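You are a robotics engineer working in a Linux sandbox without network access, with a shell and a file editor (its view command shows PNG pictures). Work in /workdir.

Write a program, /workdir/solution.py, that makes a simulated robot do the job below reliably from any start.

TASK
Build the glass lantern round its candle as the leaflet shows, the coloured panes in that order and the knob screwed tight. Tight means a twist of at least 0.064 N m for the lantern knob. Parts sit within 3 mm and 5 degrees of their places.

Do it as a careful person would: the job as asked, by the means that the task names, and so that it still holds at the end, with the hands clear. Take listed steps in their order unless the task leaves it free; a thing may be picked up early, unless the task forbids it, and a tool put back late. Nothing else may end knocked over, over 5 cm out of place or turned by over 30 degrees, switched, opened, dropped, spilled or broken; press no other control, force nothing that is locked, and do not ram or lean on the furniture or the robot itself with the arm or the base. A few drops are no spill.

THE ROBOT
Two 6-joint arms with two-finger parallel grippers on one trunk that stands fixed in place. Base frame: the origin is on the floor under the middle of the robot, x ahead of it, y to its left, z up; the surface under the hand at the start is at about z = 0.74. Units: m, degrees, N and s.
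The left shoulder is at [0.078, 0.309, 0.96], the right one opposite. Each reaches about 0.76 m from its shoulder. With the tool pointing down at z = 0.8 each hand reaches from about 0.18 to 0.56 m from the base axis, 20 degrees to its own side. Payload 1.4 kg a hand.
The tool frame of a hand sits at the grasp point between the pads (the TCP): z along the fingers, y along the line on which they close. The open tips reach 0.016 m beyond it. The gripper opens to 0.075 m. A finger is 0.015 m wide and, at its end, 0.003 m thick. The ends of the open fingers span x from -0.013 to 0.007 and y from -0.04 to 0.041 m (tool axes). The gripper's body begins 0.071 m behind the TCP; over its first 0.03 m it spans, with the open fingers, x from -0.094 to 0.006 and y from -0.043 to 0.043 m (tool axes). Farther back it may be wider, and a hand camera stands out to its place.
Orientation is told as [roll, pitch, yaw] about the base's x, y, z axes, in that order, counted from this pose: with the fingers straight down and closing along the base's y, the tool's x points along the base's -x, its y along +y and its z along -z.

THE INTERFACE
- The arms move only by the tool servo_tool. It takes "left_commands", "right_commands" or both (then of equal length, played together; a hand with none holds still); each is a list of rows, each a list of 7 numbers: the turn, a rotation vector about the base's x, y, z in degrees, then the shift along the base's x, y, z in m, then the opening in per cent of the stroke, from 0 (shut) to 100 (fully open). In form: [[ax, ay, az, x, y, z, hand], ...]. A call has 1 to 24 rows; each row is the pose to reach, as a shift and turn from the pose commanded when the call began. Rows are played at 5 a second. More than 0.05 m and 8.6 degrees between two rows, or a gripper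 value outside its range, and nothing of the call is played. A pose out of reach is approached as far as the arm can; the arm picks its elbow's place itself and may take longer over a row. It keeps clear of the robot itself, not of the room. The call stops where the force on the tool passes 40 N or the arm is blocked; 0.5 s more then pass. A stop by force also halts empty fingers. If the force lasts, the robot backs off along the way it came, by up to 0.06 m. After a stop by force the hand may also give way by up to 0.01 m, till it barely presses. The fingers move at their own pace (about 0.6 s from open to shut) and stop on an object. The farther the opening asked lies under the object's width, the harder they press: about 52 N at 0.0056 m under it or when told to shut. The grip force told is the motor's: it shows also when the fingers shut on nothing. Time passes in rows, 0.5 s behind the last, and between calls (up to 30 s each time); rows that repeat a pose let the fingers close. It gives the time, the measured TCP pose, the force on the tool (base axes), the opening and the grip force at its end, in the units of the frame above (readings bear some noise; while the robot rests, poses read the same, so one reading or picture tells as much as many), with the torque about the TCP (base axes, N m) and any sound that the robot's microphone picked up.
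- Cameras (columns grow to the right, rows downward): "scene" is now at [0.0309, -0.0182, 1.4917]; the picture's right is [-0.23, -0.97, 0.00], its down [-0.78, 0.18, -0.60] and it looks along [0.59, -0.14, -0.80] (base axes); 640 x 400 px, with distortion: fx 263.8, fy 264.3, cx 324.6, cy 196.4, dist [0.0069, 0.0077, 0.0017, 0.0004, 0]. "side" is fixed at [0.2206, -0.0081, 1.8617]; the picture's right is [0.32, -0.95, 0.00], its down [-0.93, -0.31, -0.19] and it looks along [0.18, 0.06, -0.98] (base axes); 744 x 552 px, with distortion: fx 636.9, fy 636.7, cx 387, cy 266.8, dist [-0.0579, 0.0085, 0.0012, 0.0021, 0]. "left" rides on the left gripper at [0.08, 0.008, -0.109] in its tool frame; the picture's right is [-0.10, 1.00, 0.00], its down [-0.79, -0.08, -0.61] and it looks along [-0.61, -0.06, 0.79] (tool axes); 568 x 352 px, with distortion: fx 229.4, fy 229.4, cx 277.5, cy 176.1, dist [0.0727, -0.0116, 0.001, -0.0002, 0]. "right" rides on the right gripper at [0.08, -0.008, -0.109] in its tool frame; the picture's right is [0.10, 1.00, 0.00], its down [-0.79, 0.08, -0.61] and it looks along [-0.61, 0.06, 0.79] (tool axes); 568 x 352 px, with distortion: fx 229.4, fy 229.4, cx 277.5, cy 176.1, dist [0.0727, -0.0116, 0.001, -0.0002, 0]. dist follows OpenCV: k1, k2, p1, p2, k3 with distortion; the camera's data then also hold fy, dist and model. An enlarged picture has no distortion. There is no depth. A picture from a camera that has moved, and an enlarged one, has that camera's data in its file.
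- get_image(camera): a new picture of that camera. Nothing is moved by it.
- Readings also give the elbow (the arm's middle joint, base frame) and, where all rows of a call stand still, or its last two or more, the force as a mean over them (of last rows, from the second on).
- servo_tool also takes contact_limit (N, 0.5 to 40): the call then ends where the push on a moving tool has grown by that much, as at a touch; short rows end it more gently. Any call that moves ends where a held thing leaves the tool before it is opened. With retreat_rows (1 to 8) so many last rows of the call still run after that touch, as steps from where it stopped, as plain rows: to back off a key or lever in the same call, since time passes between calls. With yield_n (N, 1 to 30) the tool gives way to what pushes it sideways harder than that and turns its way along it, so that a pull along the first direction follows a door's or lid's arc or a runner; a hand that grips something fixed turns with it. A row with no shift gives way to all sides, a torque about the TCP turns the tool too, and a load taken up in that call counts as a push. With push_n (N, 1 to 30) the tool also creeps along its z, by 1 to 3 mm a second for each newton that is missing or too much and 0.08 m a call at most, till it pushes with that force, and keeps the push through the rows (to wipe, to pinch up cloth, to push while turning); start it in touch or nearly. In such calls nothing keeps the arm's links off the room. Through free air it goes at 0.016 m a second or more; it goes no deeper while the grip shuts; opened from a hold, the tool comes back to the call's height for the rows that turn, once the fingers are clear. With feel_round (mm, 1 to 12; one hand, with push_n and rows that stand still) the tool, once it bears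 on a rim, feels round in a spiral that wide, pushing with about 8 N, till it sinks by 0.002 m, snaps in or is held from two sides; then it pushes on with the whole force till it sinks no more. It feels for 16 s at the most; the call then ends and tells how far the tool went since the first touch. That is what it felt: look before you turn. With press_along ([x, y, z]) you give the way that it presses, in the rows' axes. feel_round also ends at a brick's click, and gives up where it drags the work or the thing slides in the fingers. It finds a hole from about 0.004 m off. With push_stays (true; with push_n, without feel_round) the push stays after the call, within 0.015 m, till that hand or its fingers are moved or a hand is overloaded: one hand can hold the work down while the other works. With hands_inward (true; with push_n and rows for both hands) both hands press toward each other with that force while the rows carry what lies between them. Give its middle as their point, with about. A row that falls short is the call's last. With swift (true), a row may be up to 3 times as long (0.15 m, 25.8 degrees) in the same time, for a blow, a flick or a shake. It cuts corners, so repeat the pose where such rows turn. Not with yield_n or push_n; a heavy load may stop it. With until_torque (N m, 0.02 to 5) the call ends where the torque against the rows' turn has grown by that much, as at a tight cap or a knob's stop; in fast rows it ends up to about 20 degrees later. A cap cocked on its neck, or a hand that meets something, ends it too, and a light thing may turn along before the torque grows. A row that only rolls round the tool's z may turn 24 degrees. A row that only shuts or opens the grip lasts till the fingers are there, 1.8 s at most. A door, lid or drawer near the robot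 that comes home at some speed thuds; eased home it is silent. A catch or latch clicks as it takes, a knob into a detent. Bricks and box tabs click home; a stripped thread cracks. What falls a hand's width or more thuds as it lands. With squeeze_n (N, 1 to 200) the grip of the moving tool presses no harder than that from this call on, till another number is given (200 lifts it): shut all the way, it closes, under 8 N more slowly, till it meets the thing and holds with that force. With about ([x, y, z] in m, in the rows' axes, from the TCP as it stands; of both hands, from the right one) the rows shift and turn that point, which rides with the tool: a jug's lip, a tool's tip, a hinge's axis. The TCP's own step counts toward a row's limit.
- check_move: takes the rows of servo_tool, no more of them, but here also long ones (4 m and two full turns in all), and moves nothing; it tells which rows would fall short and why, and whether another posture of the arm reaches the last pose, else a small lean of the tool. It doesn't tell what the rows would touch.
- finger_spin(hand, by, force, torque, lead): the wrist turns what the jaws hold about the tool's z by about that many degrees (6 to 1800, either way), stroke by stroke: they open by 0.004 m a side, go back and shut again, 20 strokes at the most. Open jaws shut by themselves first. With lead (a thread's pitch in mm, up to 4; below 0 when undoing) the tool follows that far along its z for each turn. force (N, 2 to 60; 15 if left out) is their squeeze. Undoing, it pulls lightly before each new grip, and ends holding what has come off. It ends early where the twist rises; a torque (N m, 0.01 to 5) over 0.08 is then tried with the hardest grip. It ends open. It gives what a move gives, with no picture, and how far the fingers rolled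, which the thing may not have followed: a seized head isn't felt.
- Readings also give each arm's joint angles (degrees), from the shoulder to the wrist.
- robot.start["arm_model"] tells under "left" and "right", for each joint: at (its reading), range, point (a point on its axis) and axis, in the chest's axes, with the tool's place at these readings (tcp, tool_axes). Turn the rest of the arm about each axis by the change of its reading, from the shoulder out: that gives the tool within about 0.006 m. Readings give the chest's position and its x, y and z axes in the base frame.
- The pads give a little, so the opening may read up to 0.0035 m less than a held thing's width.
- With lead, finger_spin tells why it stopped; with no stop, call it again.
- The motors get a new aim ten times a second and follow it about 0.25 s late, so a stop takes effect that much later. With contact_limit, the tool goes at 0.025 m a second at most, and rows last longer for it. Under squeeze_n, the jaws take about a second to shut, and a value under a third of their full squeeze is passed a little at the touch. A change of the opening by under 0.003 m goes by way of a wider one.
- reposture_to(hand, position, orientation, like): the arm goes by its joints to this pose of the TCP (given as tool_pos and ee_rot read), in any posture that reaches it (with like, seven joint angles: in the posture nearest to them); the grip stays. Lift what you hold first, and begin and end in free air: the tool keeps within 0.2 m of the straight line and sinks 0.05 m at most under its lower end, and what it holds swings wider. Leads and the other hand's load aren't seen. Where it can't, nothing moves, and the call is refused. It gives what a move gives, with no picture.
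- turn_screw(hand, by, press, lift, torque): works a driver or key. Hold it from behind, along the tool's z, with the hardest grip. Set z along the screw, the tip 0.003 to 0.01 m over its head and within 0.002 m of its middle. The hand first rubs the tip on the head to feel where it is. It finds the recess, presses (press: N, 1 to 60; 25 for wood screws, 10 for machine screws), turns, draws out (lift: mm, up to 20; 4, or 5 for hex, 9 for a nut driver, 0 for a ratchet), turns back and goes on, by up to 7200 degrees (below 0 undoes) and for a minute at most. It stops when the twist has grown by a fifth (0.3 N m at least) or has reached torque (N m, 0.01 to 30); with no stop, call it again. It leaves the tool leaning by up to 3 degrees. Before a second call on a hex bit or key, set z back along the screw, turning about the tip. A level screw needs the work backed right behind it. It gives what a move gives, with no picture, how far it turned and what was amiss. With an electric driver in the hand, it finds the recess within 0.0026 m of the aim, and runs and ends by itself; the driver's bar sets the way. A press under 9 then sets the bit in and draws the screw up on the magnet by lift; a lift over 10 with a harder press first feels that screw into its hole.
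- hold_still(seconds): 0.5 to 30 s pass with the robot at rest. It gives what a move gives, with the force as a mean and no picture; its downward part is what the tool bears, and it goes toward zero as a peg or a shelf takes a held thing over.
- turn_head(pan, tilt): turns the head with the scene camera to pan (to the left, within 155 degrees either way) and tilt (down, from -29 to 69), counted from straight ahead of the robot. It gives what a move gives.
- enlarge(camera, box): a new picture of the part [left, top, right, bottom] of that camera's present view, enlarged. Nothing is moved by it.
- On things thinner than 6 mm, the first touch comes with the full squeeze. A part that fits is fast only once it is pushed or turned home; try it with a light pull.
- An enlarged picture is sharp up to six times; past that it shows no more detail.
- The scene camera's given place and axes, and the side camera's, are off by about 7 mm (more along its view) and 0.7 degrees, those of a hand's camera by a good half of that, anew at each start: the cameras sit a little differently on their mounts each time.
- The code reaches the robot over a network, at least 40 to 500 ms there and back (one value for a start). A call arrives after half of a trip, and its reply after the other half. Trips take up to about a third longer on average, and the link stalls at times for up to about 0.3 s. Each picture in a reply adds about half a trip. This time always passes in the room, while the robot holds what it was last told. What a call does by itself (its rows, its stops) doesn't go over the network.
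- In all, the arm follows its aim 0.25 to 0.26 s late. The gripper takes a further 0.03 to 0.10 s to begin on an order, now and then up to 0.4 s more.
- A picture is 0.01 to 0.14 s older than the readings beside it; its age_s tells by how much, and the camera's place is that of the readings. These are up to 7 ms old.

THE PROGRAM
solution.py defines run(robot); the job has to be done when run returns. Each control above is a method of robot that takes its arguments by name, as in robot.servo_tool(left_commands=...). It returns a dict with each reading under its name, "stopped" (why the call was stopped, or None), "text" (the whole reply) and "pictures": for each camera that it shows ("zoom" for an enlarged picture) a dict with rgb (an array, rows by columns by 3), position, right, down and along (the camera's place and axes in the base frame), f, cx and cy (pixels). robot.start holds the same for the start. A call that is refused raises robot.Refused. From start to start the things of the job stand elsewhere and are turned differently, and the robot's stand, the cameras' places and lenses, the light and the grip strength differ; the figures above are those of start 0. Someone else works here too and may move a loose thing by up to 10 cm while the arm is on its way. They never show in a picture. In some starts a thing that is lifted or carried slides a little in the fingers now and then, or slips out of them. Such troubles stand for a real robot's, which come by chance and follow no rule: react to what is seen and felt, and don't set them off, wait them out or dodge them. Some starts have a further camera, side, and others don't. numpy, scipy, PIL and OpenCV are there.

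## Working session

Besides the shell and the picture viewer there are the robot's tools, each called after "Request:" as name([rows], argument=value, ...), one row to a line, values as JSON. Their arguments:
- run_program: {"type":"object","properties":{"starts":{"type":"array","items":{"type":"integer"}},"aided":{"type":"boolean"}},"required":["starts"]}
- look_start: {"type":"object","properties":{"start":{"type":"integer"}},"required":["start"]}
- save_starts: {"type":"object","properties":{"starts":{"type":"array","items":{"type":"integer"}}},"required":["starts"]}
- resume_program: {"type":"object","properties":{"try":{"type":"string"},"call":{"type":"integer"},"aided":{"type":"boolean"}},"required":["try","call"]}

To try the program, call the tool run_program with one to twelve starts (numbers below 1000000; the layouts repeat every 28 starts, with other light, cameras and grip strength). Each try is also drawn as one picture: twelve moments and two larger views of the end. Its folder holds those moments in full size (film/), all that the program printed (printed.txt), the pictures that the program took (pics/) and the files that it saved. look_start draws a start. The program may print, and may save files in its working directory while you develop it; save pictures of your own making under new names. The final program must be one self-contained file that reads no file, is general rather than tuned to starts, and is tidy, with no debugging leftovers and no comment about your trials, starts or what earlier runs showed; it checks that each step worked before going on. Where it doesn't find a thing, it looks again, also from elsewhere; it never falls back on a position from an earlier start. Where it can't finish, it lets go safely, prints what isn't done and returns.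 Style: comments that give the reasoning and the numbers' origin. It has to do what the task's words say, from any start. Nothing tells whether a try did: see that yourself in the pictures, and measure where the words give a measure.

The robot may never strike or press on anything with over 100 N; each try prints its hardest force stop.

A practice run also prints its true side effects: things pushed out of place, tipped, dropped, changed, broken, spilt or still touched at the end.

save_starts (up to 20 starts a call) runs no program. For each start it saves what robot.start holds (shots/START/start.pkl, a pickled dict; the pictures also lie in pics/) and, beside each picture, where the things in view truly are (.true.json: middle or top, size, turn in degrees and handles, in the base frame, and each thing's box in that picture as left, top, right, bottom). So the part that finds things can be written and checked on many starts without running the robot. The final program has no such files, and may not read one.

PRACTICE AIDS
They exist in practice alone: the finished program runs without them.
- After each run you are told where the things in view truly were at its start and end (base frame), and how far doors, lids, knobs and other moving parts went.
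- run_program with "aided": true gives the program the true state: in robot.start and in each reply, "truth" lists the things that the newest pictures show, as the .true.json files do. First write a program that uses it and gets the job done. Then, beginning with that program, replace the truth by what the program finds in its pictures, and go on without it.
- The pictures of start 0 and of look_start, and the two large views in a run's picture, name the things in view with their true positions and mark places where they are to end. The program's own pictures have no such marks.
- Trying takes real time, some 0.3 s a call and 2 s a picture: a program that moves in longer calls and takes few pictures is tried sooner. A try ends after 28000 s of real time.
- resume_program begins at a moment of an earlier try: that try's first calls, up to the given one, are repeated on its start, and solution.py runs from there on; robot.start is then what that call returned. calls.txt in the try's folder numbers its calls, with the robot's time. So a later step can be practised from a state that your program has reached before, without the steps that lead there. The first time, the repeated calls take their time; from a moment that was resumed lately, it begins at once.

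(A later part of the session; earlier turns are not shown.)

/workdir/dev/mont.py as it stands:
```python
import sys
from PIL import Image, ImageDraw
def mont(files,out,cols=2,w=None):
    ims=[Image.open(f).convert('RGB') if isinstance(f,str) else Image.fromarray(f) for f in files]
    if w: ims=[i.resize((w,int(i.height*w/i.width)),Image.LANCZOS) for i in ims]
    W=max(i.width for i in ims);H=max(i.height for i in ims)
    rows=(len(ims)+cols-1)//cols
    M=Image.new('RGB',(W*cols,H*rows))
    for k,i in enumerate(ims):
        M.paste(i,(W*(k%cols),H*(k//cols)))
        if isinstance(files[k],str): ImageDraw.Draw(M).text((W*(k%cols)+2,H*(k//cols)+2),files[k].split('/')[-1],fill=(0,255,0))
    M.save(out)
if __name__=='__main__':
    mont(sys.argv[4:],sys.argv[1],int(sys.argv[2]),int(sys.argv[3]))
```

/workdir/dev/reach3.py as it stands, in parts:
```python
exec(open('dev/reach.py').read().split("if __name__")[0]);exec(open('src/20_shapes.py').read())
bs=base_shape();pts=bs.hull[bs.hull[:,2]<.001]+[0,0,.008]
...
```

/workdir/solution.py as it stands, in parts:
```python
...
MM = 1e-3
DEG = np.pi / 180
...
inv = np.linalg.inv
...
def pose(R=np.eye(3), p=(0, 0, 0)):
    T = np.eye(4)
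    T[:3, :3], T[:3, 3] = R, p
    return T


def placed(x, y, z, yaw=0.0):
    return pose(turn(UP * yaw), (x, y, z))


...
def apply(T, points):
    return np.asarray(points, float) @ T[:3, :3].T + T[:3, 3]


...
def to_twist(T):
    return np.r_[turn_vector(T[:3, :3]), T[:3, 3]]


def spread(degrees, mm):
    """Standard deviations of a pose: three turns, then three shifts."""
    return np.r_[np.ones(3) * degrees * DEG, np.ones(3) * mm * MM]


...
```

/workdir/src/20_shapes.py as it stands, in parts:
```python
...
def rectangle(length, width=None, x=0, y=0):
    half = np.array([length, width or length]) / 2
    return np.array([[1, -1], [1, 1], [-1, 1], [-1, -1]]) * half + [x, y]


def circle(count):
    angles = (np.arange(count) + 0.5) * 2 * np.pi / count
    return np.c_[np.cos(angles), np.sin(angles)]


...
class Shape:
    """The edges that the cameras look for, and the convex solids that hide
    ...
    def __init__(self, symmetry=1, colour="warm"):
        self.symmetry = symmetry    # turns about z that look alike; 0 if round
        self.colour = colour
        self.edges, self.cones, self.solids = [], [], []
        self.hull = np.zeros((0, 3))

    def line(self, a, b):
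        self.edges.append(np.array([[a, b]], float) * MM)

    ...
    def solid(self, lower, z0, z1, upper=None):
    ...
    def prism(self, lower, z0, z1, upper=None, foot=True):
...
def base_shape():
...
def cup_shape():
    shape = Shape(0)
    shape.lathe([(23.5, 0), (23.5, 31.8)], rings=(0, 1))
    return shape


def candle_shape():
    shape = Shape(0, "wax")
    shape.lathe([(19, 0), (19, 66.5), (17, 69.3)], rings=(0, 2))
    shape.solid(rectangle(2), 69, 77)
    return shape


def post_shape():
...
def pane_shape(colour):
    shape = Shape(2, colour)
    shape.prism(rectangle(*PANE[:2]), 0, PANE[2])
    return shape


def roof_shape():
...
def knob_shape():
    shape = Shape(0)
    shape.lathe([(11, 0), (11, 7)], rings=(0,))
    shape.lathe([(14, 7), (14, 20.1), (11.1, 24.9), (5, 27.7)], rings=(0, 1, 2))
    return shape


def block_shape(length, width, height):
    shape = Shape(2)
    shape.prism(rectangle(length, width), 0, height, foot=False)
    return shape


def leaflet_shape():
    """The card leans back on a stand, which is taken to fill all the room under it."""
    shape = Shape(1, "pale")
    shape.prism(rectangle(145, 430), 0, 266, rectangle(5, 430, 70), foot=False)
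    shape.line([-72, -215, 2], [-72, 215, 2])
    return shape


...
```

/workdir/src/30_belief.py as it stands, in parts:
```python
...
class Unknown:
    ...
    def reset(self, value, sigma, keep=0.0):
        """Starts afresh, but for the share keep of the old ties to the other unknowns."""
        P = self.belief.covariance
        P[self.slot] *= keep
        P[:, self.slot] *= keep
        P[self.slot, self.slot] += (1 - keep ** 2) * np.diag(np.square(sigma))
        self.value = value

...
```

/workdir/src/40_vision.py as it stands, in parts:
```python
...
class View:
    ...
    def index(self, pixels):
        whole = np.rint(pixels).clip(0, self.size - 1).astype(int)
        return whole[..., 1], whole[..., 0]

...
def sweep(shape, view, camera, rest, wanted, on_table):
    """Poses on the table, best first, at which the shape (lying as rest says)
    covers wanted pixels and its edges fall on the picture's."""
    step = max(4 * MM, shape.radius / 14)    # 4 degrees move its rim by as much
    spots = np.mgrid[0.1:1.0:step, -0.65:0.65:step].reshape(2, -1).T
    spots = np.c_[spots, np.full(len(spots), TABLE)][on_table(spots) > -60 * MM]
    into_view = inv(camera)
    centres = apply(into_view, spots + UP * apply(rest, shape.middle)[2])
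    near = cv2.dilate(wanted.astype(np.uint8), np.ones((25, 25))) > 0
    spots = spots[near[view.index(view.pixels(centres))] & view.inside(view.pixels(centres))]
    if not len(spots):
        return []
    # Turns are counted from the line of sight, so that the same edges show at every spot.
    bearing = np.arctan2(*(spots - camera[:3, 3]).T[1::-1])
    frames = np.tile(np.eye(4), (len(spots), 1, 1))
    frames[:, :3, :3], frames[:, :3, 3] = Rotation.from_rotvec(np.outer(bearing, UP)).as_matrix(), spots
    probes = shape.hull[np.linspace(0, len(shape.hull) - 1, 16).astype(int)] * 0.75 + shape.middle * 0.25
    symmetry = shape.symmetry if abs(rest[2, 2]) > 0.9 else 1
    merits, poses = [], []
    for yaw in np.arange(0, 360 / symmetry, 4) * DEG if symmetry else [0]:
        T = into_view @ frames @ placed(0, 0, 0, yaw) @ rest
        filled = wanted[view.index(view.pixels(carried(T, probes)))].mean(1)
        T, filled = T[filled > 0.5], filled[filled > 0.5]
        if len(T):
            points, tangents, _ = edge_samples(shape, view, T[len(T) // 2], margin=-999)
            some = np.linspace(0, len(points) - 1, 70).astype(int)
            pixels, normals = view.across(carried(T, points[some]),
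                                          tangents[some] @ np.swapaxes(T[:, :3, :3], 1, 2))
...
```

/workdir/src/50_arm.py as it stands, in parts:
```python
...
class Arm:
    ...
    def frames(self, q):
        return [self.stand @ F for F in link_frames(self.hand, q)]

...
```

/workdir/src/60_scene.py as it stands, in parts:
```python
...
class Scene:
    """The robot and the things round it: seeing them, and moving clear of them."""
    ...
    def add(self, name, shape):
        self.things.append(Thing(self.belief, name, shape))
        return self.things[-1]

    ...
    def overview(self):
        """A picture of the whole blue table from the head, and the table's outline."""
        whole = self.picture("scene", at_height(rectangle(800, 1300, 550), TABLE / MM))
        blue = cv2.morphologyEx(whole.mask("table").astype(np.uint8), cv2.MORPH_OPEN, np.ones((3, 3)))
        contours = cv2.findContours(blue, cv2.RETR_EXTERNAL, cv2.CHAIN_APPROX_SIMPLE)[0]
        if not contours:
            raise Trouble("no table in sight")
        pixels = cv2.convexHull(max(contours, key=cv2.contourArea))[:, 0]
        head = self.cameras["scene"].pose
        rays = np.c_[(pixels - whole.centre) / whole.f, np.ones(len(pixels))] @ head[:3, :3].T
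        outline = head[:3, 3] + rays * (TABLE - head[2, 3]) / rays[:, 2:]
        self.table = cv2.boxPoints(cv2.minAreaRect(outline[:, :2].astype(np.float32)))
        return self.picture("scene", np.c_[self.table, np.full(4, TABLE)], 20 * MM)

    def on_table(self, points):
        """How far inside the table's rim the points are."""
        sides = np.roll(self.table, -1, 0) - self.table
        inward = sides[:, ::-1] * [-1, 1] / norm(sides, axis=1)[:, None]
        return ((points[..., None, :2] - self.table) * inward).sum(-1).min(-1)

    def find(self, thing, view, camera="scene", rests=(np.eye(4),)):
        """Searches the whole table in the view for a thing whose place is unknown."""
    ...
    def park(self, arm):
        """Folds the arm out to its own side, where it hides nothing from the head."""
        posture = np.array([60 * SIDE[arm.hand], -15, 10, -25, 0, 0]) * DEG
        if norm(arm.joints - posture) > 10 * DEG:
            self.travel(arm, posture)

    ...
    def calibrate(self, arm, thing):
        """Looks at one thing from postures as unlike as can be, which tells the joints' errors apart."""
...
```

View /workdir/view/a.png

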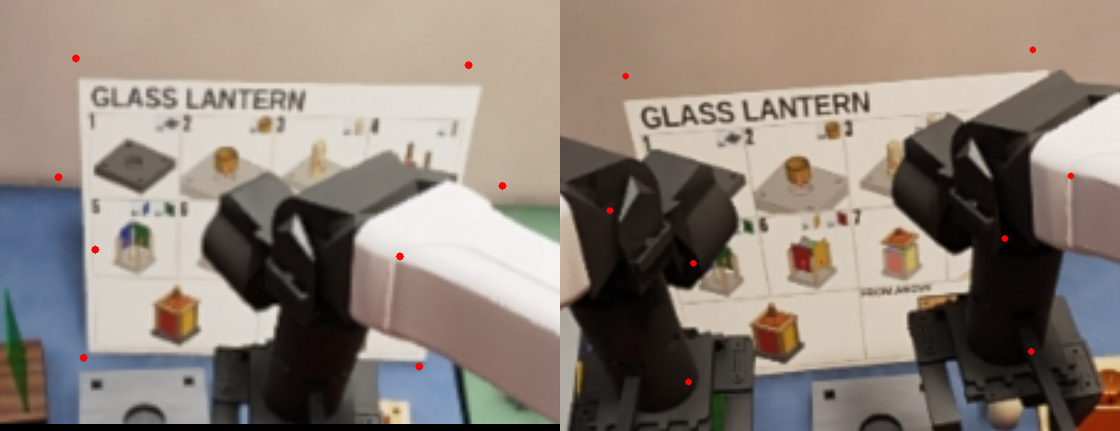

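```bash
cd /workdir && python3 - <<'E'
import re
def sub(f,a,b):
    s=open(f).read(); assert s.count(a)==1,(f,a,s.count(a)); open(f,'w').write(s.replace(a,b))
sub('src/20_shapes.py','''    """The card leans back on a stand, which is taken to fill all the room under it."""
    shape = Shape(1, "pale")
    shape.prism(rectangle(145, 430), 0, 266, rectangle(5, 430, 70), foot=False)
    shape.line([-72, -215, 2], [-72, 215, 2])
    return shape
''','''    """An A3 card that leans back on a stand and faces the robot."""
    shape = Shape(1, "pale")
    shape.yaws = np.arange(-48, 49, 4) * DEG
    shape.solid(rectangle(190, 420, 28), 0, 265, rectangle(4, 420, 69))
    corners = [(-67, -210, 1), (-67, 210, 1), (67, 210, 265), (67, -210, 265)]
    for a, b in zip(corners, np.roll(corners, 1, 0)):
        shape.line(a, b)
    return shape
''')
sub('src/20_shapes.py','''        self.colour = colour
''','''        self.yaws = np.arange(0, 360 / symmetry, 4) * DEG if symmetry else [0]
        self.colour = colour
''')
sub('src/40_vision.py','on_table(spots) > -60 * MM','on_table(spots) > 0')
sub('src/40_vision.py','''    symmetry = shape.symmetry if abs(rest[2, 2]) > 0.9 else 1
''','')
sub('src/40_vision.py','''for yaw in np.arange(0, 360 / symmetry, 4) * DEG if symmetry else [0]:''','''for yaw in shape.yaws if abs(rest[2, 2]) > 0.9 else np.arange(0, 360, 4) * DEG:''')
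sub('src/60_scene.py','''        pixels = cv2.convexHull(max(contours, key=cv2.contourArea))[:, 0]
''','''        largest = max(map(cv2.contourArea, contours))    # what stands on it may cut it in pieces
        pixels = np.concatenate([c[:, 0] for c in contours if cv2.contourArea(c) > 0.03 * largest])
''')
E
cat > dev/ed.py <<'E'
def sub(f,a,b):
    import glob
    f=glob.glob(f'/workdir/src/{f}*')[0] if '/' not in f else f
    s=open(f).read(); assert s.count(a)==1,(f,a,s.count(a)); open(f,'w').write(s.replace(a,b))
def between(f,a,b,new):
    import glob
    f=glob.glob(f'/workdir/src/{f}*')[0] if '/' not in f else f
    s=open(f).read(); assert s.count(a)==1,(f,a,s.count(a)); i=s.index(a); j=s.index(b,i+len(a)) if b else len(s); open(f,'w').write(s[:i]+new+s[j:])
E
cat > dev/build.sh <<'E'
#!/bin/bash
# build.sh [final] | [extra files...]
cd /workdir
if [ "$1" = final ]; then cat src/*.py > solution.py; else cat src/*.py dev/wrap.py "$@" > solution.py; fi
python3 -c "import ast;ast.parse(open('solution.py').read())" && wc -l solution.py
E
cat > dev/wrap.py <<'E'

# ================= debugging wrapper (not part of the final program)
import os, sys, pickle, time, types, traceback
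cv2.setNumThreads(1)
np.set_printoptions(precision=2, suppress=True, linewidth=200)
class D: calls=0; t=0; n=0; fits=[]; truth=[]; log=None; view=None; pic=None; job=None
def say(*a):
    if D.log is None: os.makedirs('dbg',exist_ok=True); D.log=open('log.txt','w',buffering=1)
    print('%d t%.0f'%(D.calls,D.t),*a,file=D.log)
def tw(T): d=to_twist(T); return '[%.1f %.1f %.1f | %.1f %.1f %.1f]'%(*d[:3]/DEG,*d[3:]/MM)
class Proxy:
    def __init__(s,r): s.r=r; s.start=r.start; s.Refused=r.Refused
    def __getattr__(s,name):
        f=getattr(s.r,name)
        def g(**k):
            D.calls+=1
            r=f(**k)
            D.t=r.get('time',D.t) or D.t
            if 'zoom' in r.get('pictures',{}): D.pic=r['pictures']['zoom']; D.truth=r.get('truth') or []
            else:
                odd=[l for l in r['text'].split('\n') if not l.startswith(('left_','right_','time','chest','head')) and l.strip()]
                txt=' / '.join(odd)
                if r['stopped'] or txt not in D.__dict__.get('common',()): say('   ROBOT',name,r['stopped'],txt[:300]) if (r['stopped'] or any(w in txt.lower() for w in ('sound','heard','click','thud','crack','reach','short','micro'))) else None
            return r
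        return g
def _draw(view,fits):
    im=view.rgb.copy()
    for f in fits:
        for p,g in zip(f.pixels,f.good): cv2.circle(im,tuple(np.rint(p*16).astype(int)),9,(0,255,0) if g else (255,0,255),-1,cv2.LINE_AA,4)
    return im
_pic,_try,_look=Scene.picture,Scene.try_fit,Scene.look
def picture_(s,camera,*a,**k):
    v=_pic(s,camera,*a,**k); D.view=v; D.fits=[]
    if v: cv2.imwrite('dbg/%04d.jpg'%D.calls,v.rgb[...,::-1],[1,92])
    return v
def try_(s,camera,view,thing):
    E=inv(s.cameras[camera].pose)@thing.pose
    r=_try(s,camera,view,thing); D.fits.append((thing,r,E)); return r
def look_(s,camera,things,*a,**k):
    v=_look(s,camera,things,*a,**k)
    if D.view: cv2.imwrite('dbg/%04d.jpg'%D.calls,_draw(D.view,[f for _,f,_ in D.fits if f])[...,::-1],[1,92])
    say('  look',camera,*['%s:%s'%(t.name.replace(' ','_'),f and '%.2f/%d%s'%(f.quality,len(f.good),tw(inv(E)@f.pose))) for t,f,E in D.fits])
    return v
Scene.picture,Scene.try_fit,Scene.look=picture_,try_,look_
_follow=Arm.follow
def follow_(s,path,*a,**k):
    try: return _follow(s,path,*a,**k)
    finally:
        W=s.frames(np.array(path)[-1])[-1]
        say('  move',s.hand[0],(s.pose[:3,3]/MM).round().astype(int),'err',((s.pose[:3,3]-W[:3,3])/MM).round(1),'dq',(s.joints-np.array(path)[-1])/DEG,'w%.1f'%(s.width/MM))
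Arm.follow=follow_
class _P(pickle.Pickler):
    def persistent_id(s,o):
        if isinstance(o,Proxy): return 'robot'
        if isinstance(o,(type,types.FunctionType)) and globals().get(getattr(o,'__name__',''))is o and o.__module__==Arm.__module__: return o.__name__
def checkpoint(job,what=''):
    with open('dbg/ck%04d.pkl'%D.calls,'wb') as f: _P(f,2).dump(job)
    say('CHECKPOINT',what)
def restore(path,robot):
    class U(pickle.Unpickler):
        def persistent_load(s,k): return robot if k=='robot' else globals()[k]
    D.calls=int(path[-8:-4]); return U(open(path,'rb')).load()
def traced(cls,name,ck=False):
    f=getattr(cls,name)
    def g(s,*a,**k):
        what=' '.join([name]+[getattr(x,'name',None) or x.hand for x in a if isinstance(x,(Thing,Arm))])
        checkpoint(s,what) if ck else say('>',what)
        try: return f(s,*a,**k)
        except Trouble as e:
            if not getattr(e,'told',0): e.told=1; say('TROUBLE in',what,':',e)
            raise
    setattr(cls,name,g)
RESUME=None
def main(robot): _run(robot)
_run=globals().get('run')
def run(robot):
    say('start'); t=time.process_time()
    try: main(Proxy(robot))
    except Exception: say(traceback.format_exc()); print('CRASH',traceback.format_exc()[-300:])
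    say('END cpu %.0f'%(time.process_time()-t))
E
cat > exp/f1.py <<'E'
def main(robot):
    S=Scene(robot)
    for a in S.arms.values(): S.park(a)
    v=S.overview()
    for n,sh in (('leaflet',leaflet_shape()),('roof',roof_shape()),('base',base_shape()),('pane holder',block_shape(170,120,28)),('post holder',block_shape(210,52,24))):
        say(n,S.find(S.add(n,sh),v))
    base=S.things[2]
    for i in range(4):
        for holder,sh,T in ((S.things[4],post_shape(),placed((i-1.5)*54*MM,0,9*MM)),(S.things[3],pane_shape('red'),placed((i-1.5)*40*MM,0,8*MM,90*DEG))):
            t=S.add('x',sh); t.parent=holder; t.reset(T,spread(1.5,.5)); t.known=holder.known
    for n,sh in (('candle',candle_shape()),('cup',cup_shape()),('knob',knob_shape())):
        say(n,S.find(S.add(n,sh),v))
    im=v.rgb.copy()
    for th in S.things:
        for p in v.pixels(apply(inv(S.cameras['scene'].pose),th.hull)): cv2.circle(im,tuple(p.round().astype(int)),1,(0,255,0) if th.known else (255,0,255),-1)
    cv2.imwrite('over.png',im[...,::-1])
    checkpoint(S)
    if all(t.known for t in S.things):
      for a in S.arms.values():
        S.calibrate(a,base); S.calibrate(a,base); S.park(a)
        say(a.hand,a.zero.value/DEG,tw(a.stand),a.sag.value/DEG)
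    checkpoint(S)
E
chmod +x dev/build.sh; dev/build.sh exp/f1.py
```

```text
1181 solution.py
```

Request:
run_program(starts=[0,5,9,13], aided=true)

```text
start 0: the program ran to its end; ended at 94 s after 44 calls; force stops 0; side effects: none; picture: runs/013_start0/film.png
truly, at the start (base frame, m): lantern base middle [0.542, -0.06, 0.753], turned -97.0 degrees; grooved post middle [0.377, 0.224, 0.824], turned -99.0 degrees; grooved post middle [0.368, 0.17, 0.824], turned -99.0 degrees; grooved post middle [0.36, 0.117, 0.824], turned -99.0 degrees; grooved post middle [0.351, 0.064, 0.824], turned -99.0 degrees; red glass pane middle [0.558, 0.123, 0.809], turned 4.0 degrees; yellow glass pane middle [0.553, 0.203, 0.809], turned 4.0 degrees; green glass pane middle [0.561, 0.081, 0.809], turned 4.0 degrees; blue glass pane middle [0.556, 0.161, 0.809], turned 4.0 degrees; brass candle cup middle [0.352, -0.295, 0.756], turned 34.0 degrees; cream pillar candle middle [0.4, -0.121, 0.778], turned 85.0 degrees; lantern roof middle [0.505, -0.306, 0.776], turned -71.0 degrees; lantern knob middle [0.449, -0.185, 0.754], turned 88.0 degrees; red centring cap middle [0.524, 0.55, 0.747], turned -90.0 degrees; blue centring cap middle [0.524, 0.635, 0.747], turned -90.0 degrees; post holder middle [0.364, 0.144, 0.752], turned -99.0 degrees
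truly, at the end (base frame, m): lantern base middle [0.542, -0.06, 0.753], turned -97.0 degrees; grooved post middle [0.377, 0.224, 0.824], turned -99.0 degrees; grooved post middle [0.368, 0.17, 0.824], turned -99.0 degrees; grooved post middle [0.36, 0.117, 0.824], turned -99.0 degrees; grooved post middle [0.351, 0.064, 0.824], turned -99.0 degrees; red glass pane middle [0.558, 0.123, 0.809], turned 4.0 degrees; yellow glass pane middle [0.553, 0.203, 0.809], turned 4.0 degrees; green glass pane middle [0.561, 0.081, 0.809], turned 4.0 degrees; blue glass pane middle [0.556, 0.161, 0.809], turned 4.0 degrees; brass candle cup middle [0.352, -0.295, 0.756], turned 34.0 degrees; cream pillar candle middle [0.4, -0.121, 0.778], turned 85.0 degrees; lantern roof middle [0.505, -0.306, 0.776], turned -71.0 degrees; lantern knob middle [0.449, -0.185, 0.754], turned 88.0 degrees; pink face cloth middle [0.43, -0.589, 0.757], its own corners [[0.424, -0.498, 0.743], [0.391, -0.613, 0.743], [0.5, -0.617, 0.753], [0.522, -0.501, 0.743]], 42% lying open; purple votive candle middle [0.374, -0.74, 0.774], turned -90.0 degrees; purple votive candle middle [0.374, -0.815, 0.774], turned -90.0 degrees

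start 5: the program ran to its end; ended at 86 s after 44 calls; force stops 0; side effects: none; picture: runs/013_start5/film.png
truly, at the start (base frame, m): lantern base middle [0.419, -0.072, 0.753], turned -166.0 degrees; grooved post middle [0.343, 0.259, 0.824], turned -105.0 degrees; grooved post middle [0.329, 0.207, 0.824], turned -105.0 degrees; grooved post middle [0.315, 0.155, 0.824], turned -105.0 degrees; grooved post middle [0.301, 0.103, 0.824], turned -105.0 degrees; red glass pane middle [0.475, 0.12, 0.809], turned -15.0 degrees; yellow glass pane middle [0.495, 0.197, 0.809], turned -15.0 degrees; green glass pane middle [0.464, 0.079, 0.809], turned -15.0 degrees; blue glass pane middle [0.485, 0.156, 0.809], turned -15.0 degrees; brass candle cup middle [0.264, -0.23, 0.756], turned 85.0 degrees; cream pillar candle middle [0.407, -0.257, 0.778], turned -24.0 degrees; lantern roof middle [0.537, -0.308, 0.776], turned -11.0 degrees; lantern knob middle [0.34, -0.281, 0.754], turned 9.0 degrees; red centring cap middle [0.424, 0.6, 0.747], turned -90.0 degrees; post holder middle [0.322, 0.181, 0.752], turned -105.0 degrees; green centring cap middle [0.504, 0.6, 0.747], turned -90.0 degrees
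truly, at the end (base frame, m): lantern base middle [0.419, -0.072, 0.753], turned -166.0 degrees; grooved post middle [0.343, 0.259, 0.824], turned -105.0 degrees; grooved post middle [0.329, 0.207, 0.824], turned -105.0 degrees; grooved post middle [0.315, 0.155, 0.824], turned -105.0 degrees; grooved post middle [0.301, 0.103, 0.824], turned -105.0 degrees; red glass pane middle [0.475, 0.12, 0.809], turned -15.0 degrees; yellow glass pane middle [0.495, 0.197, 0.809], turned -15.0 degrees; green glass pane middle [0.464, 0.079, 0.809], turned -15.0 degrees; blue glass pane middle [0.485, 0.156, 0.809], turned -15.0 degrees; brass candle cup middle [0.264, -0.23, 0.756], turned 85.0 degrees; cream pillar candle middle [0.407, -0.257, 0.778], turned -24.0 degrees; lantern roof middle [0.537, -0.308, 0.776], turned -11.0 degrees; lantern knob middle [0.34, -0.281, 0.754], turned 9.0 degrees; pink face cloth middle [0.33, -0.539, 0.757], its own corners [[0.324, -0.448, 0.743], [0.291, -0.563, 0.743], [0.4, -0.567, 0.753], [0.422, -0.451, 0.743]], 42% lying open; purple votive candle middle [0.274, -0.69, 0.774], turned -90.0 degrees; purple votive candle middle [0.274, -0.765, 0.774], turned -90.0 degrees

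start 9: the program ran to its end; ended at 12 s after 14 calls; force stops 0; side effects: none; picture: runs/013_start9/film.png
truly, at the start (base frame, m): lantern base middle [0.539, -0.095, 0.753], turned 155.0 degrees; grooved post middle [0.31, 0.174, 0.824], turned -79.0 degrees; grooved post middle [0.32, 0.121, 0.824], turned -79.0 degrees; grooved post middle [0.33, 0.067, 0.824], turned -79.0 degrees; grooved post middle [0.339, 0.014, 0.824], turned -79.0 degrees; red glass pane middle [0.499, 0.133, 0.809], turned 31.0 degrees; yellow glass pane middle [0.458, 0.201, 0.809], turned 31.0 degrees; green glass pane middle [0.52, 0.097, 0.809], turned 31.0 degrees; blue glass pane middle [0.479, 0.165, 0.809], turned 31.0 degrees; brass candle cup middle [0.377, -0.102, 0.756], turned -173.0 degrees; cream pillar candle middle [0.302, -0.373, 0.778], turned -60.0 degrees; lantern roof middle [0.524, -0.361, 0.776], turned -102.0 degrees; lantern knob middle [0.326, -0.213, 0.754], turned 81.0 degrees; red centring cap middle [0.474, 0.55, 0.747], turned -90.0 degrees; post holder middle [0.325, 0.094, 0.752], turned -79.0 degrees; blue centring cap middle [0.474, 0.635, 0.747], turned -90.0 degrees
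truly, at the end (base frame, m): lantern base middle [0.539, -0.095, 0.753], turned 155.0 degrees; grooved post middle [0.31, 0.174, 0.824], turned -79.0 degrees; grooved post middle [0.32, 0.121, 0.824], turned -79.0 degrees; grooved post middle [0.33, 0.067, 0.824], turned -79.0 degrees; grooved post middle [0.339, 0.014, 0.824], turned -79.0 degrees; red glass pane middle [0.499, 0.133, 0.809], turned 31.0 degrees; yellow glass pane middle [0.458, 0.201, 0.809], turned 31.0 degrees; green glass pane middle [0.52, 0.097, 0.809], turned 31.0 degrees; blue glass pane middle [0.479, 0.165, 0.809], turned 31.0 degrees; brass candle cup middle [0.377, -0.102, 0.756], turned -173.0 degrees; cream pillar candle middle [0.302, -0.373, 0.778], turned -60.0 degrees; lantern roof middle [0.524, -0.361, 0.776], turned -102.0 degrees; lantern knob middle [0.326, -0.213, 0.754], turned 81.0 degrees; pink face cloth middle [0.38, -0.588, 0.757], its own corners [[0.375, -0.498, 0.743], [0.342, -0.613, 0.743], [0.451, -0.617, 0.753], [0.472, -0.501, 0.743]], 42% lying open; purple votive candle middle [0.324, -0.74, 0.774], turned -90.0 degrees; red centring cap middle [0.474, 0.55, 0.747], turned -90.0 degrees

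start 13: the program ran to its end; ended at 85 s after 43 calls; force stops 0; side effects: none; picture: runs/013_start13/film.png
truly, at the start (base frame, m): lantern base middle [0.503, 0.103, 0.753], turned -77.0 degrees; grooved post middle [0.37, 0.299, 0.824], turned -94.0 degrees; grooved post middle [0.367, 0.245, 0.824], turned -94.0 degrees; grooved post middle [0.363, 0.192, 0.824], turned -94.0 degrees; grooved post middle [0.359, 0.138, 0.824], turned -94.0 degrees; red glass pane middle [0.576, 0.288, 0.809], turned 9.0 degrees; yellow glass pane middle [0.563, 0.366, 0.809], turned 9.0 degrees; green glass pane middle [0.583, 0.246, 0.809], turned 9.0 degrees; blue glass pane middle [0.57, 0.325, 0.809], turned 9.0 degrees; brass candle cup middle [0.29, 0.205, 0.756], turned 2.0 degrees; cream pillar candle middle [0.304, -0.147, 0.778], turned -98.0 degrees; lantern roof middle [0.478, -0.085, 0.776], turned -2.0 degrees; lantern knob middle [0.359, -0.007, 0.754], turned -46.0 degrees; post holder middle [0.365, 0.219, 0.752], turned -94.0 degrees; pane holder middle [0.573, 0.306, 0.754], turned -81.0 degrees; pink face cloth middle [0.38, -0.388, 0.757], its own corners [[0.374, -0.298, 0.743], [0.342, -0.413, 0.743], [0.45, -0.417, 0.753], [0.472, -0.301, 0.743]], 42% lying open
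truly, at the end (base frame, m): lantern base middle [0.503, 0.103, 0.753], turned -77.0 degrees; grooved post middle [0.37, 0.299, 0.824], turned -94.0 degrees; grooved post middle [0.367, 0.245, 0.824], turned -94.0 degrees; grooved post middle [0.363, 0.192, 0.824], turned -94.0 degrees; grooved post middle [0.359, 0.138, 0.824], turned -94.0 degrees; red glass pane middle [0.576, 0.288, 0.809], turned 9.0 degrees; yellow glass pane middle [0.563, 0.366, 0.809], turned 9.0 degrees; green glass pane middle [0.583, 0.246, 0.809], turned 9.0 degrees; blue glass pane middle [0.57, 0.325, 0.809], turned 9.0 degrees; brass candle cup middle [0.29, 0.205, 0.756], turned 2.0 degrees; cream pillar candle middle [0.304, -0.147, 0.778], turned -98.0 degrees; lantern roof middle [0.478, -0.085, 0.776], turned -2.0 degrees; lantern knob middle [0.359, -0.007, 0.754], turned -46.0 degrees; purple votive candle middle [0.324, -0.54, 0.774], turned -90.0 degrees; purple votive candle middle [0.324, -0.615, 0.774], turned -90.0 degrees; pink face cloth middle [0.38, -0.388, 0.757], its own corners [[0.374, -0.298, 0.743], [0.342, -0.413, 0.743], [0.45, -0.417, 0.753], [0.472, -0.301, 0.743]], 42% lying open
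```

```bash
cd /workdir; cat runs/013_start0/log.txt; cat runs/013_start9/log.txt; grep -h "left \[\|right \[\|END" runs/013_start{5,13}/log.txt; python3 dev/mont.py view/a.png 2 560 runs/013*/over.png
```

```text
0 t0 start
1 t4   move l [ 197  536 1067] err [ 0.4 -0.   1.1] dq [ 0.02 -0.4   0.22 -0.38 -0.21 -0.18] w75.1
2 t8   move r [ 195 -536 1067] err [-1.6  0.5  0.8] dq [-0.   -0.28  0.05  0.14 -0.3   0.31] w75.1
5 t8   look scene leaflet:0.86/172[-0.4 -0.2 2.6 | 8.3 0.4 9.5]
5 t8 leaflet True
6 t8   look scene roof:0.95/497[0.3 -0.1 1.7 | 2.3 0.9 -2.5]
6 t8 roof True
7 t8   look scene base:1.00/264[0.1 0.1 -0.7 | -2.7 -1.8 -1.3]
7 t8 base True
8 t8   look scene pane_holder:0.93/179[0.0 0.0 0.8 | 0.4 -1.6 -0.5]
8 t8 pane holder True
9 t8   look scene post_holder:0.78/194[-0.0 0.0 -1.4 | 5.4 -1.5 -0.6]
9 t8 post holder True
10 t8   look scene candle:0.93/94[-0.0 -0.0 0.0 | 1.4 0.8 -0.0]
10 t8 candle True
11 t8   look scene cup:0.76/84[-0.0 0.0 0.0 | 2.0 -2.4 -0.0]
11 t8 cup True
12 t8   look scene knob:0.79/144[0.0 -0.0 0.0 | 0.9 0.8 -0.0]
12 t8 knob True
12 t8 CHECKPOINT 
14 t20   move l [488  40 968] err [ 0.7 -0.1 -0.7] dq [-0.02  0.21 -0.15 -0.04  0.15 -0.11] w75.1
15 t20   look left base:1.00/219[2.4 -1.6 0.2 | 8.6 2.1 -15.4]
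16 t24   move l [421 -26 973] err [-0.6  1.5 -0.1] dq [ 0.06 -0.29  0.34  0.03  0.15  0.21] w75.1
17 t24   look left base:1.00/253[0.1 -0.0 0.5 | -2.2 -2.7 1.8]
18 t29   move l [472 171 930] err [-0.4  1.3 -4.3] dq [ 0.07  0.33  0.38 -0.33  0.22 -0.17] w75.1
19 t29   look left base:0.84/314[0.1 0.5 -0.2 | -2.6 3.1 1.2]
20 t32   move l [431  40 991] err [ 0.8  1.4 -2.9] dq [ 0.34  0.19  0.31 -0.2  -0.45 -0.11] w75.1
21 t32   look left base:1.00/274[-0.0 0.0 0.0 | 0.1 0.0 0.3]
22 t37   move l [390  20 999] err [-0.7  0.2  1.6] dq [ 0.01 -0.29  0.06  0.05 -0.12 -0.17] w75.1
23 t37   look left base:0.99/242[0.0 -0.0 0.2 | 1.1 -0.6 -0.2]
25 t44   move l [316   8 946] err [ 1.1 -0.  -4.1] dq [ 0.22  0.63  0.17 -0.55 -0.29 -0.22] w75.1
26 t44   look left base:0.99/217[-0.0 -0.1 -0.2 | -2.3 0.6 -0.2]
28 t52   move l [ 177  540 1072] err [-0.5 -0.8  3.1] dq [ 0.25 -0.6  -0.08 -0.01 -0.45 -0.13] w75.1
28 t52 left [ 0.08 -0.45 -0.19 -2.72 -0.67 -0.34] [0.3 -0.2 0.0 | -15.7 9.8 -0.5] [0.   0.78 1.11 1.68 3.99 0.  ]
29 t57   move r [ 449 -211  961] err [2.9 0.2 0.7] dq [-0.12  0.45 -0.67  0.03  0.27  0.41] w75.1
30 t57   look right base:0.99/217[0.1 -0.4 0.6 | -0.8 -4.0 -0.8]
31 t62   move r [ 543 -234  983] err [ 0.6  0.4 -1.4] dq [ 0.1  -0.01  0.21 -0.37 -0.28 -0.33] w75.1
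32 t62   look right base:1.00/229[-0.1 0.2 -0.1 | -1.1 -2.1 -0.3]
34 t70   move r [420 -99 903] err [-1.5 -0.1  0.2] dq [ 0.12 -0.31  0.12  0.43  0.03 -0.03] w75.1
35 t70   look right base:1.00/223[-0.1 -0.2 -0.1 | -0.9 1.5 2.1]
36 t74   move r [ 420 -105  960] err [ 0.1  0.  -3. ] dq [ 0.    0.54 -0.15  0.17 -0.07 -0.19] w75.1
37 t74   look right base:1.00/287[0.1 -0.0 -0.0 | -0.5 0.4 -0.4]
38 t78   move r [326 -20 957] err [-0.9  0.   0.8] dq [ 0.11 -0.38  0.36 -0.26 -0.01 -0.35] w75.1
39 t78   look right base:1.00/285[-0.2 -0.1 -0.2 | -0.1 -0.7 0.7]
41 t86   move r [425  40 975] err [-0.4 -1.1 -1.6] dq [-0.05 -0.15  0.54 -0.13  0.16  0.  ] w75.1
42 t86   look right base:1.00/245[-0.0 0.0 0.1 | 1.0 0.3 2.0]
44 t94   move r [ 190 -531 1070] err [0.3 0.8 2.8] dq [ 0.12 -0.5  -0.1  -0.04 -0.01 -0.16] w75.1
44 t94 right [-0.04 -0.17 -0.3   0.86 -0.19 -0.25] [-0.1 -0.3 -0.0 | -0.0 2.1 -1.1] [0.   1.14 0.67 2.72 4.59 0.  ]
44 t94 CHECKPOINT 
44 t94 END cpu 4
0 t0 start
1 t3   move l [ 198  535 1068] err [ 2.1 -1.   2.1] dq [-0.32 -0.18 -0.23 -0.   -0.29 -0.03] w74.8
2 t8   move r [ 193 -536 1066] err [-2.8 -0.2  0.5] dq [-0.17 -0.43  0.27 -0.06 -0.49  0.43] w75.0
5 t8   look scene leaflet:0.46/224[-0.5 0.1 4.5 | -0.4 15.9 -3.0]
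6 t8   look scene leaflet:0.38/207[0.4 -0.2 -0.8 | -10.2 42.5 4.9]
7 t8   look scene leaflet:0.36/173[0.2 0.1 -3.0 | -0.3 0.7 3.5]
7 t8 leaflet False
8 t8   look scene roof:0.87/534[-0.3 -0.6 -1.6 | -5.3 0.4 4.0]
8 t8 roof True
9 t8   look scene base:0.99/261[-0.0 0.0 1.6 | -2.3 1.9 -0.7]
9 t8 base True
10 t8   look scene pane_holder:0.94/160[-0.0 0.0 1.1 | -2.1 -1.1 -0.1]
10 t8 pane holder True
11 t8   look scene post_holder:0.86/199[-0.0 0.0 0.4 | 0.7 -1.1 -0.1]
11 t8 post holder True
12 t8   look scene candle:0.88/102[0.0 -0.0 0.0 | 0.2 0.7 -0.0]
12 t8 candle True
13 t8   look scene cup:0.71/84[-0.0 0.0 -0.1 | 2.0 -1.1 -0.0]
13 t8 cup True
14 t8   look scene knob:0.79/140[-0.0 -0.0 0.0 | 0.8 0.5 -0.0]
14 t8 knob True
14 t8 CHECKPOINT 
14 t8 CHECKPOINT 
14 t8 END cpu 3
28 t47 left [-0.2   0.16 -0.3  -1.28 -0.63  4.76] [0.1 -0.5 -0.0 | -2.5 10.3 0.6] [0.   0.85 0.99 1.82 6.58 0.  ]
44 t86 right [-0.03 -0.14 -0.22  1.54 -1.3   5.01] [0.1 -0.1 -0.0 | -0.4 9.9 0.5] [0.   0.98 0.85 2.49 2.62 0.  ]
44 t86 END cpu 4
27 t48 left [ 0.62  0.23 -0.2   0.74 -1.54 -0.79] [0.2 -0.9 0.0 | 3.4 9.7 -4.2] [0.   1.35 0.56 2.79 3.76 0.  ]
43 t85 right [ 0.59 -0.12 -0.07  0.73 -1.48 -2.09] [-0.1 -0.7 0.0 | 3.5 1.8 -2.9] [0.   1.19 1.04 2.18 3.34 0.  ]
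43 t85 END cpu 4
```

View /workdir/view/a.png

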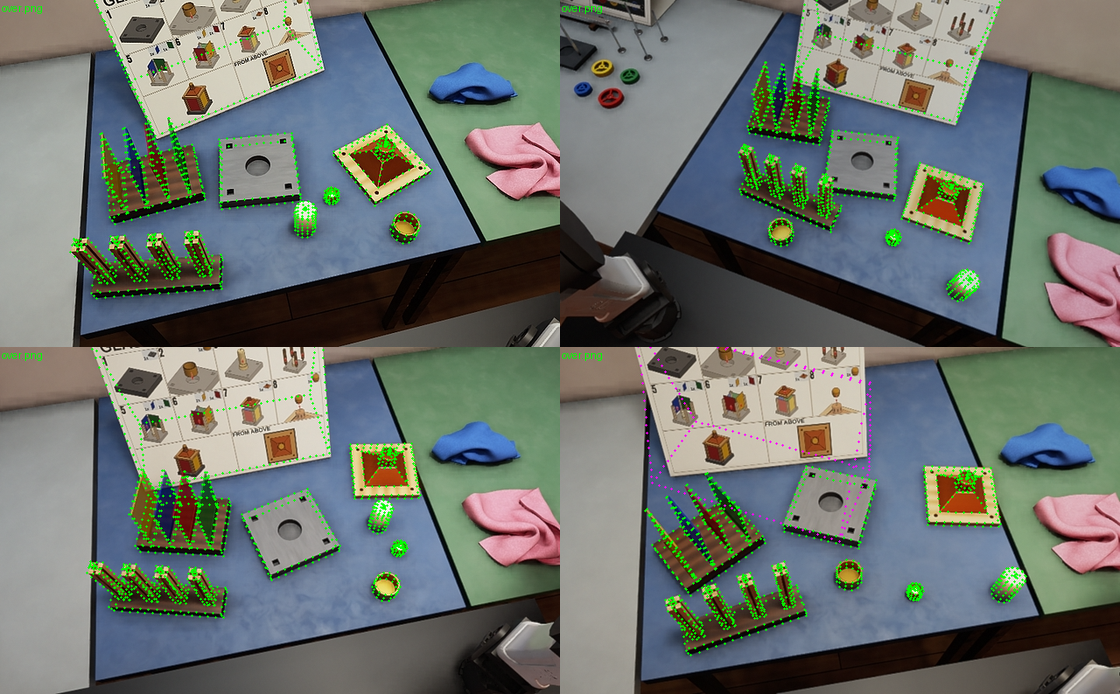

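```bash
cd /workdir && python3 dev/mont.py view/a.png 2 560 runs/013_start9/dbg/000[57].jpg runs/013_start{0,13}/dbg/0005.jpg
```

```text
(no output)
```

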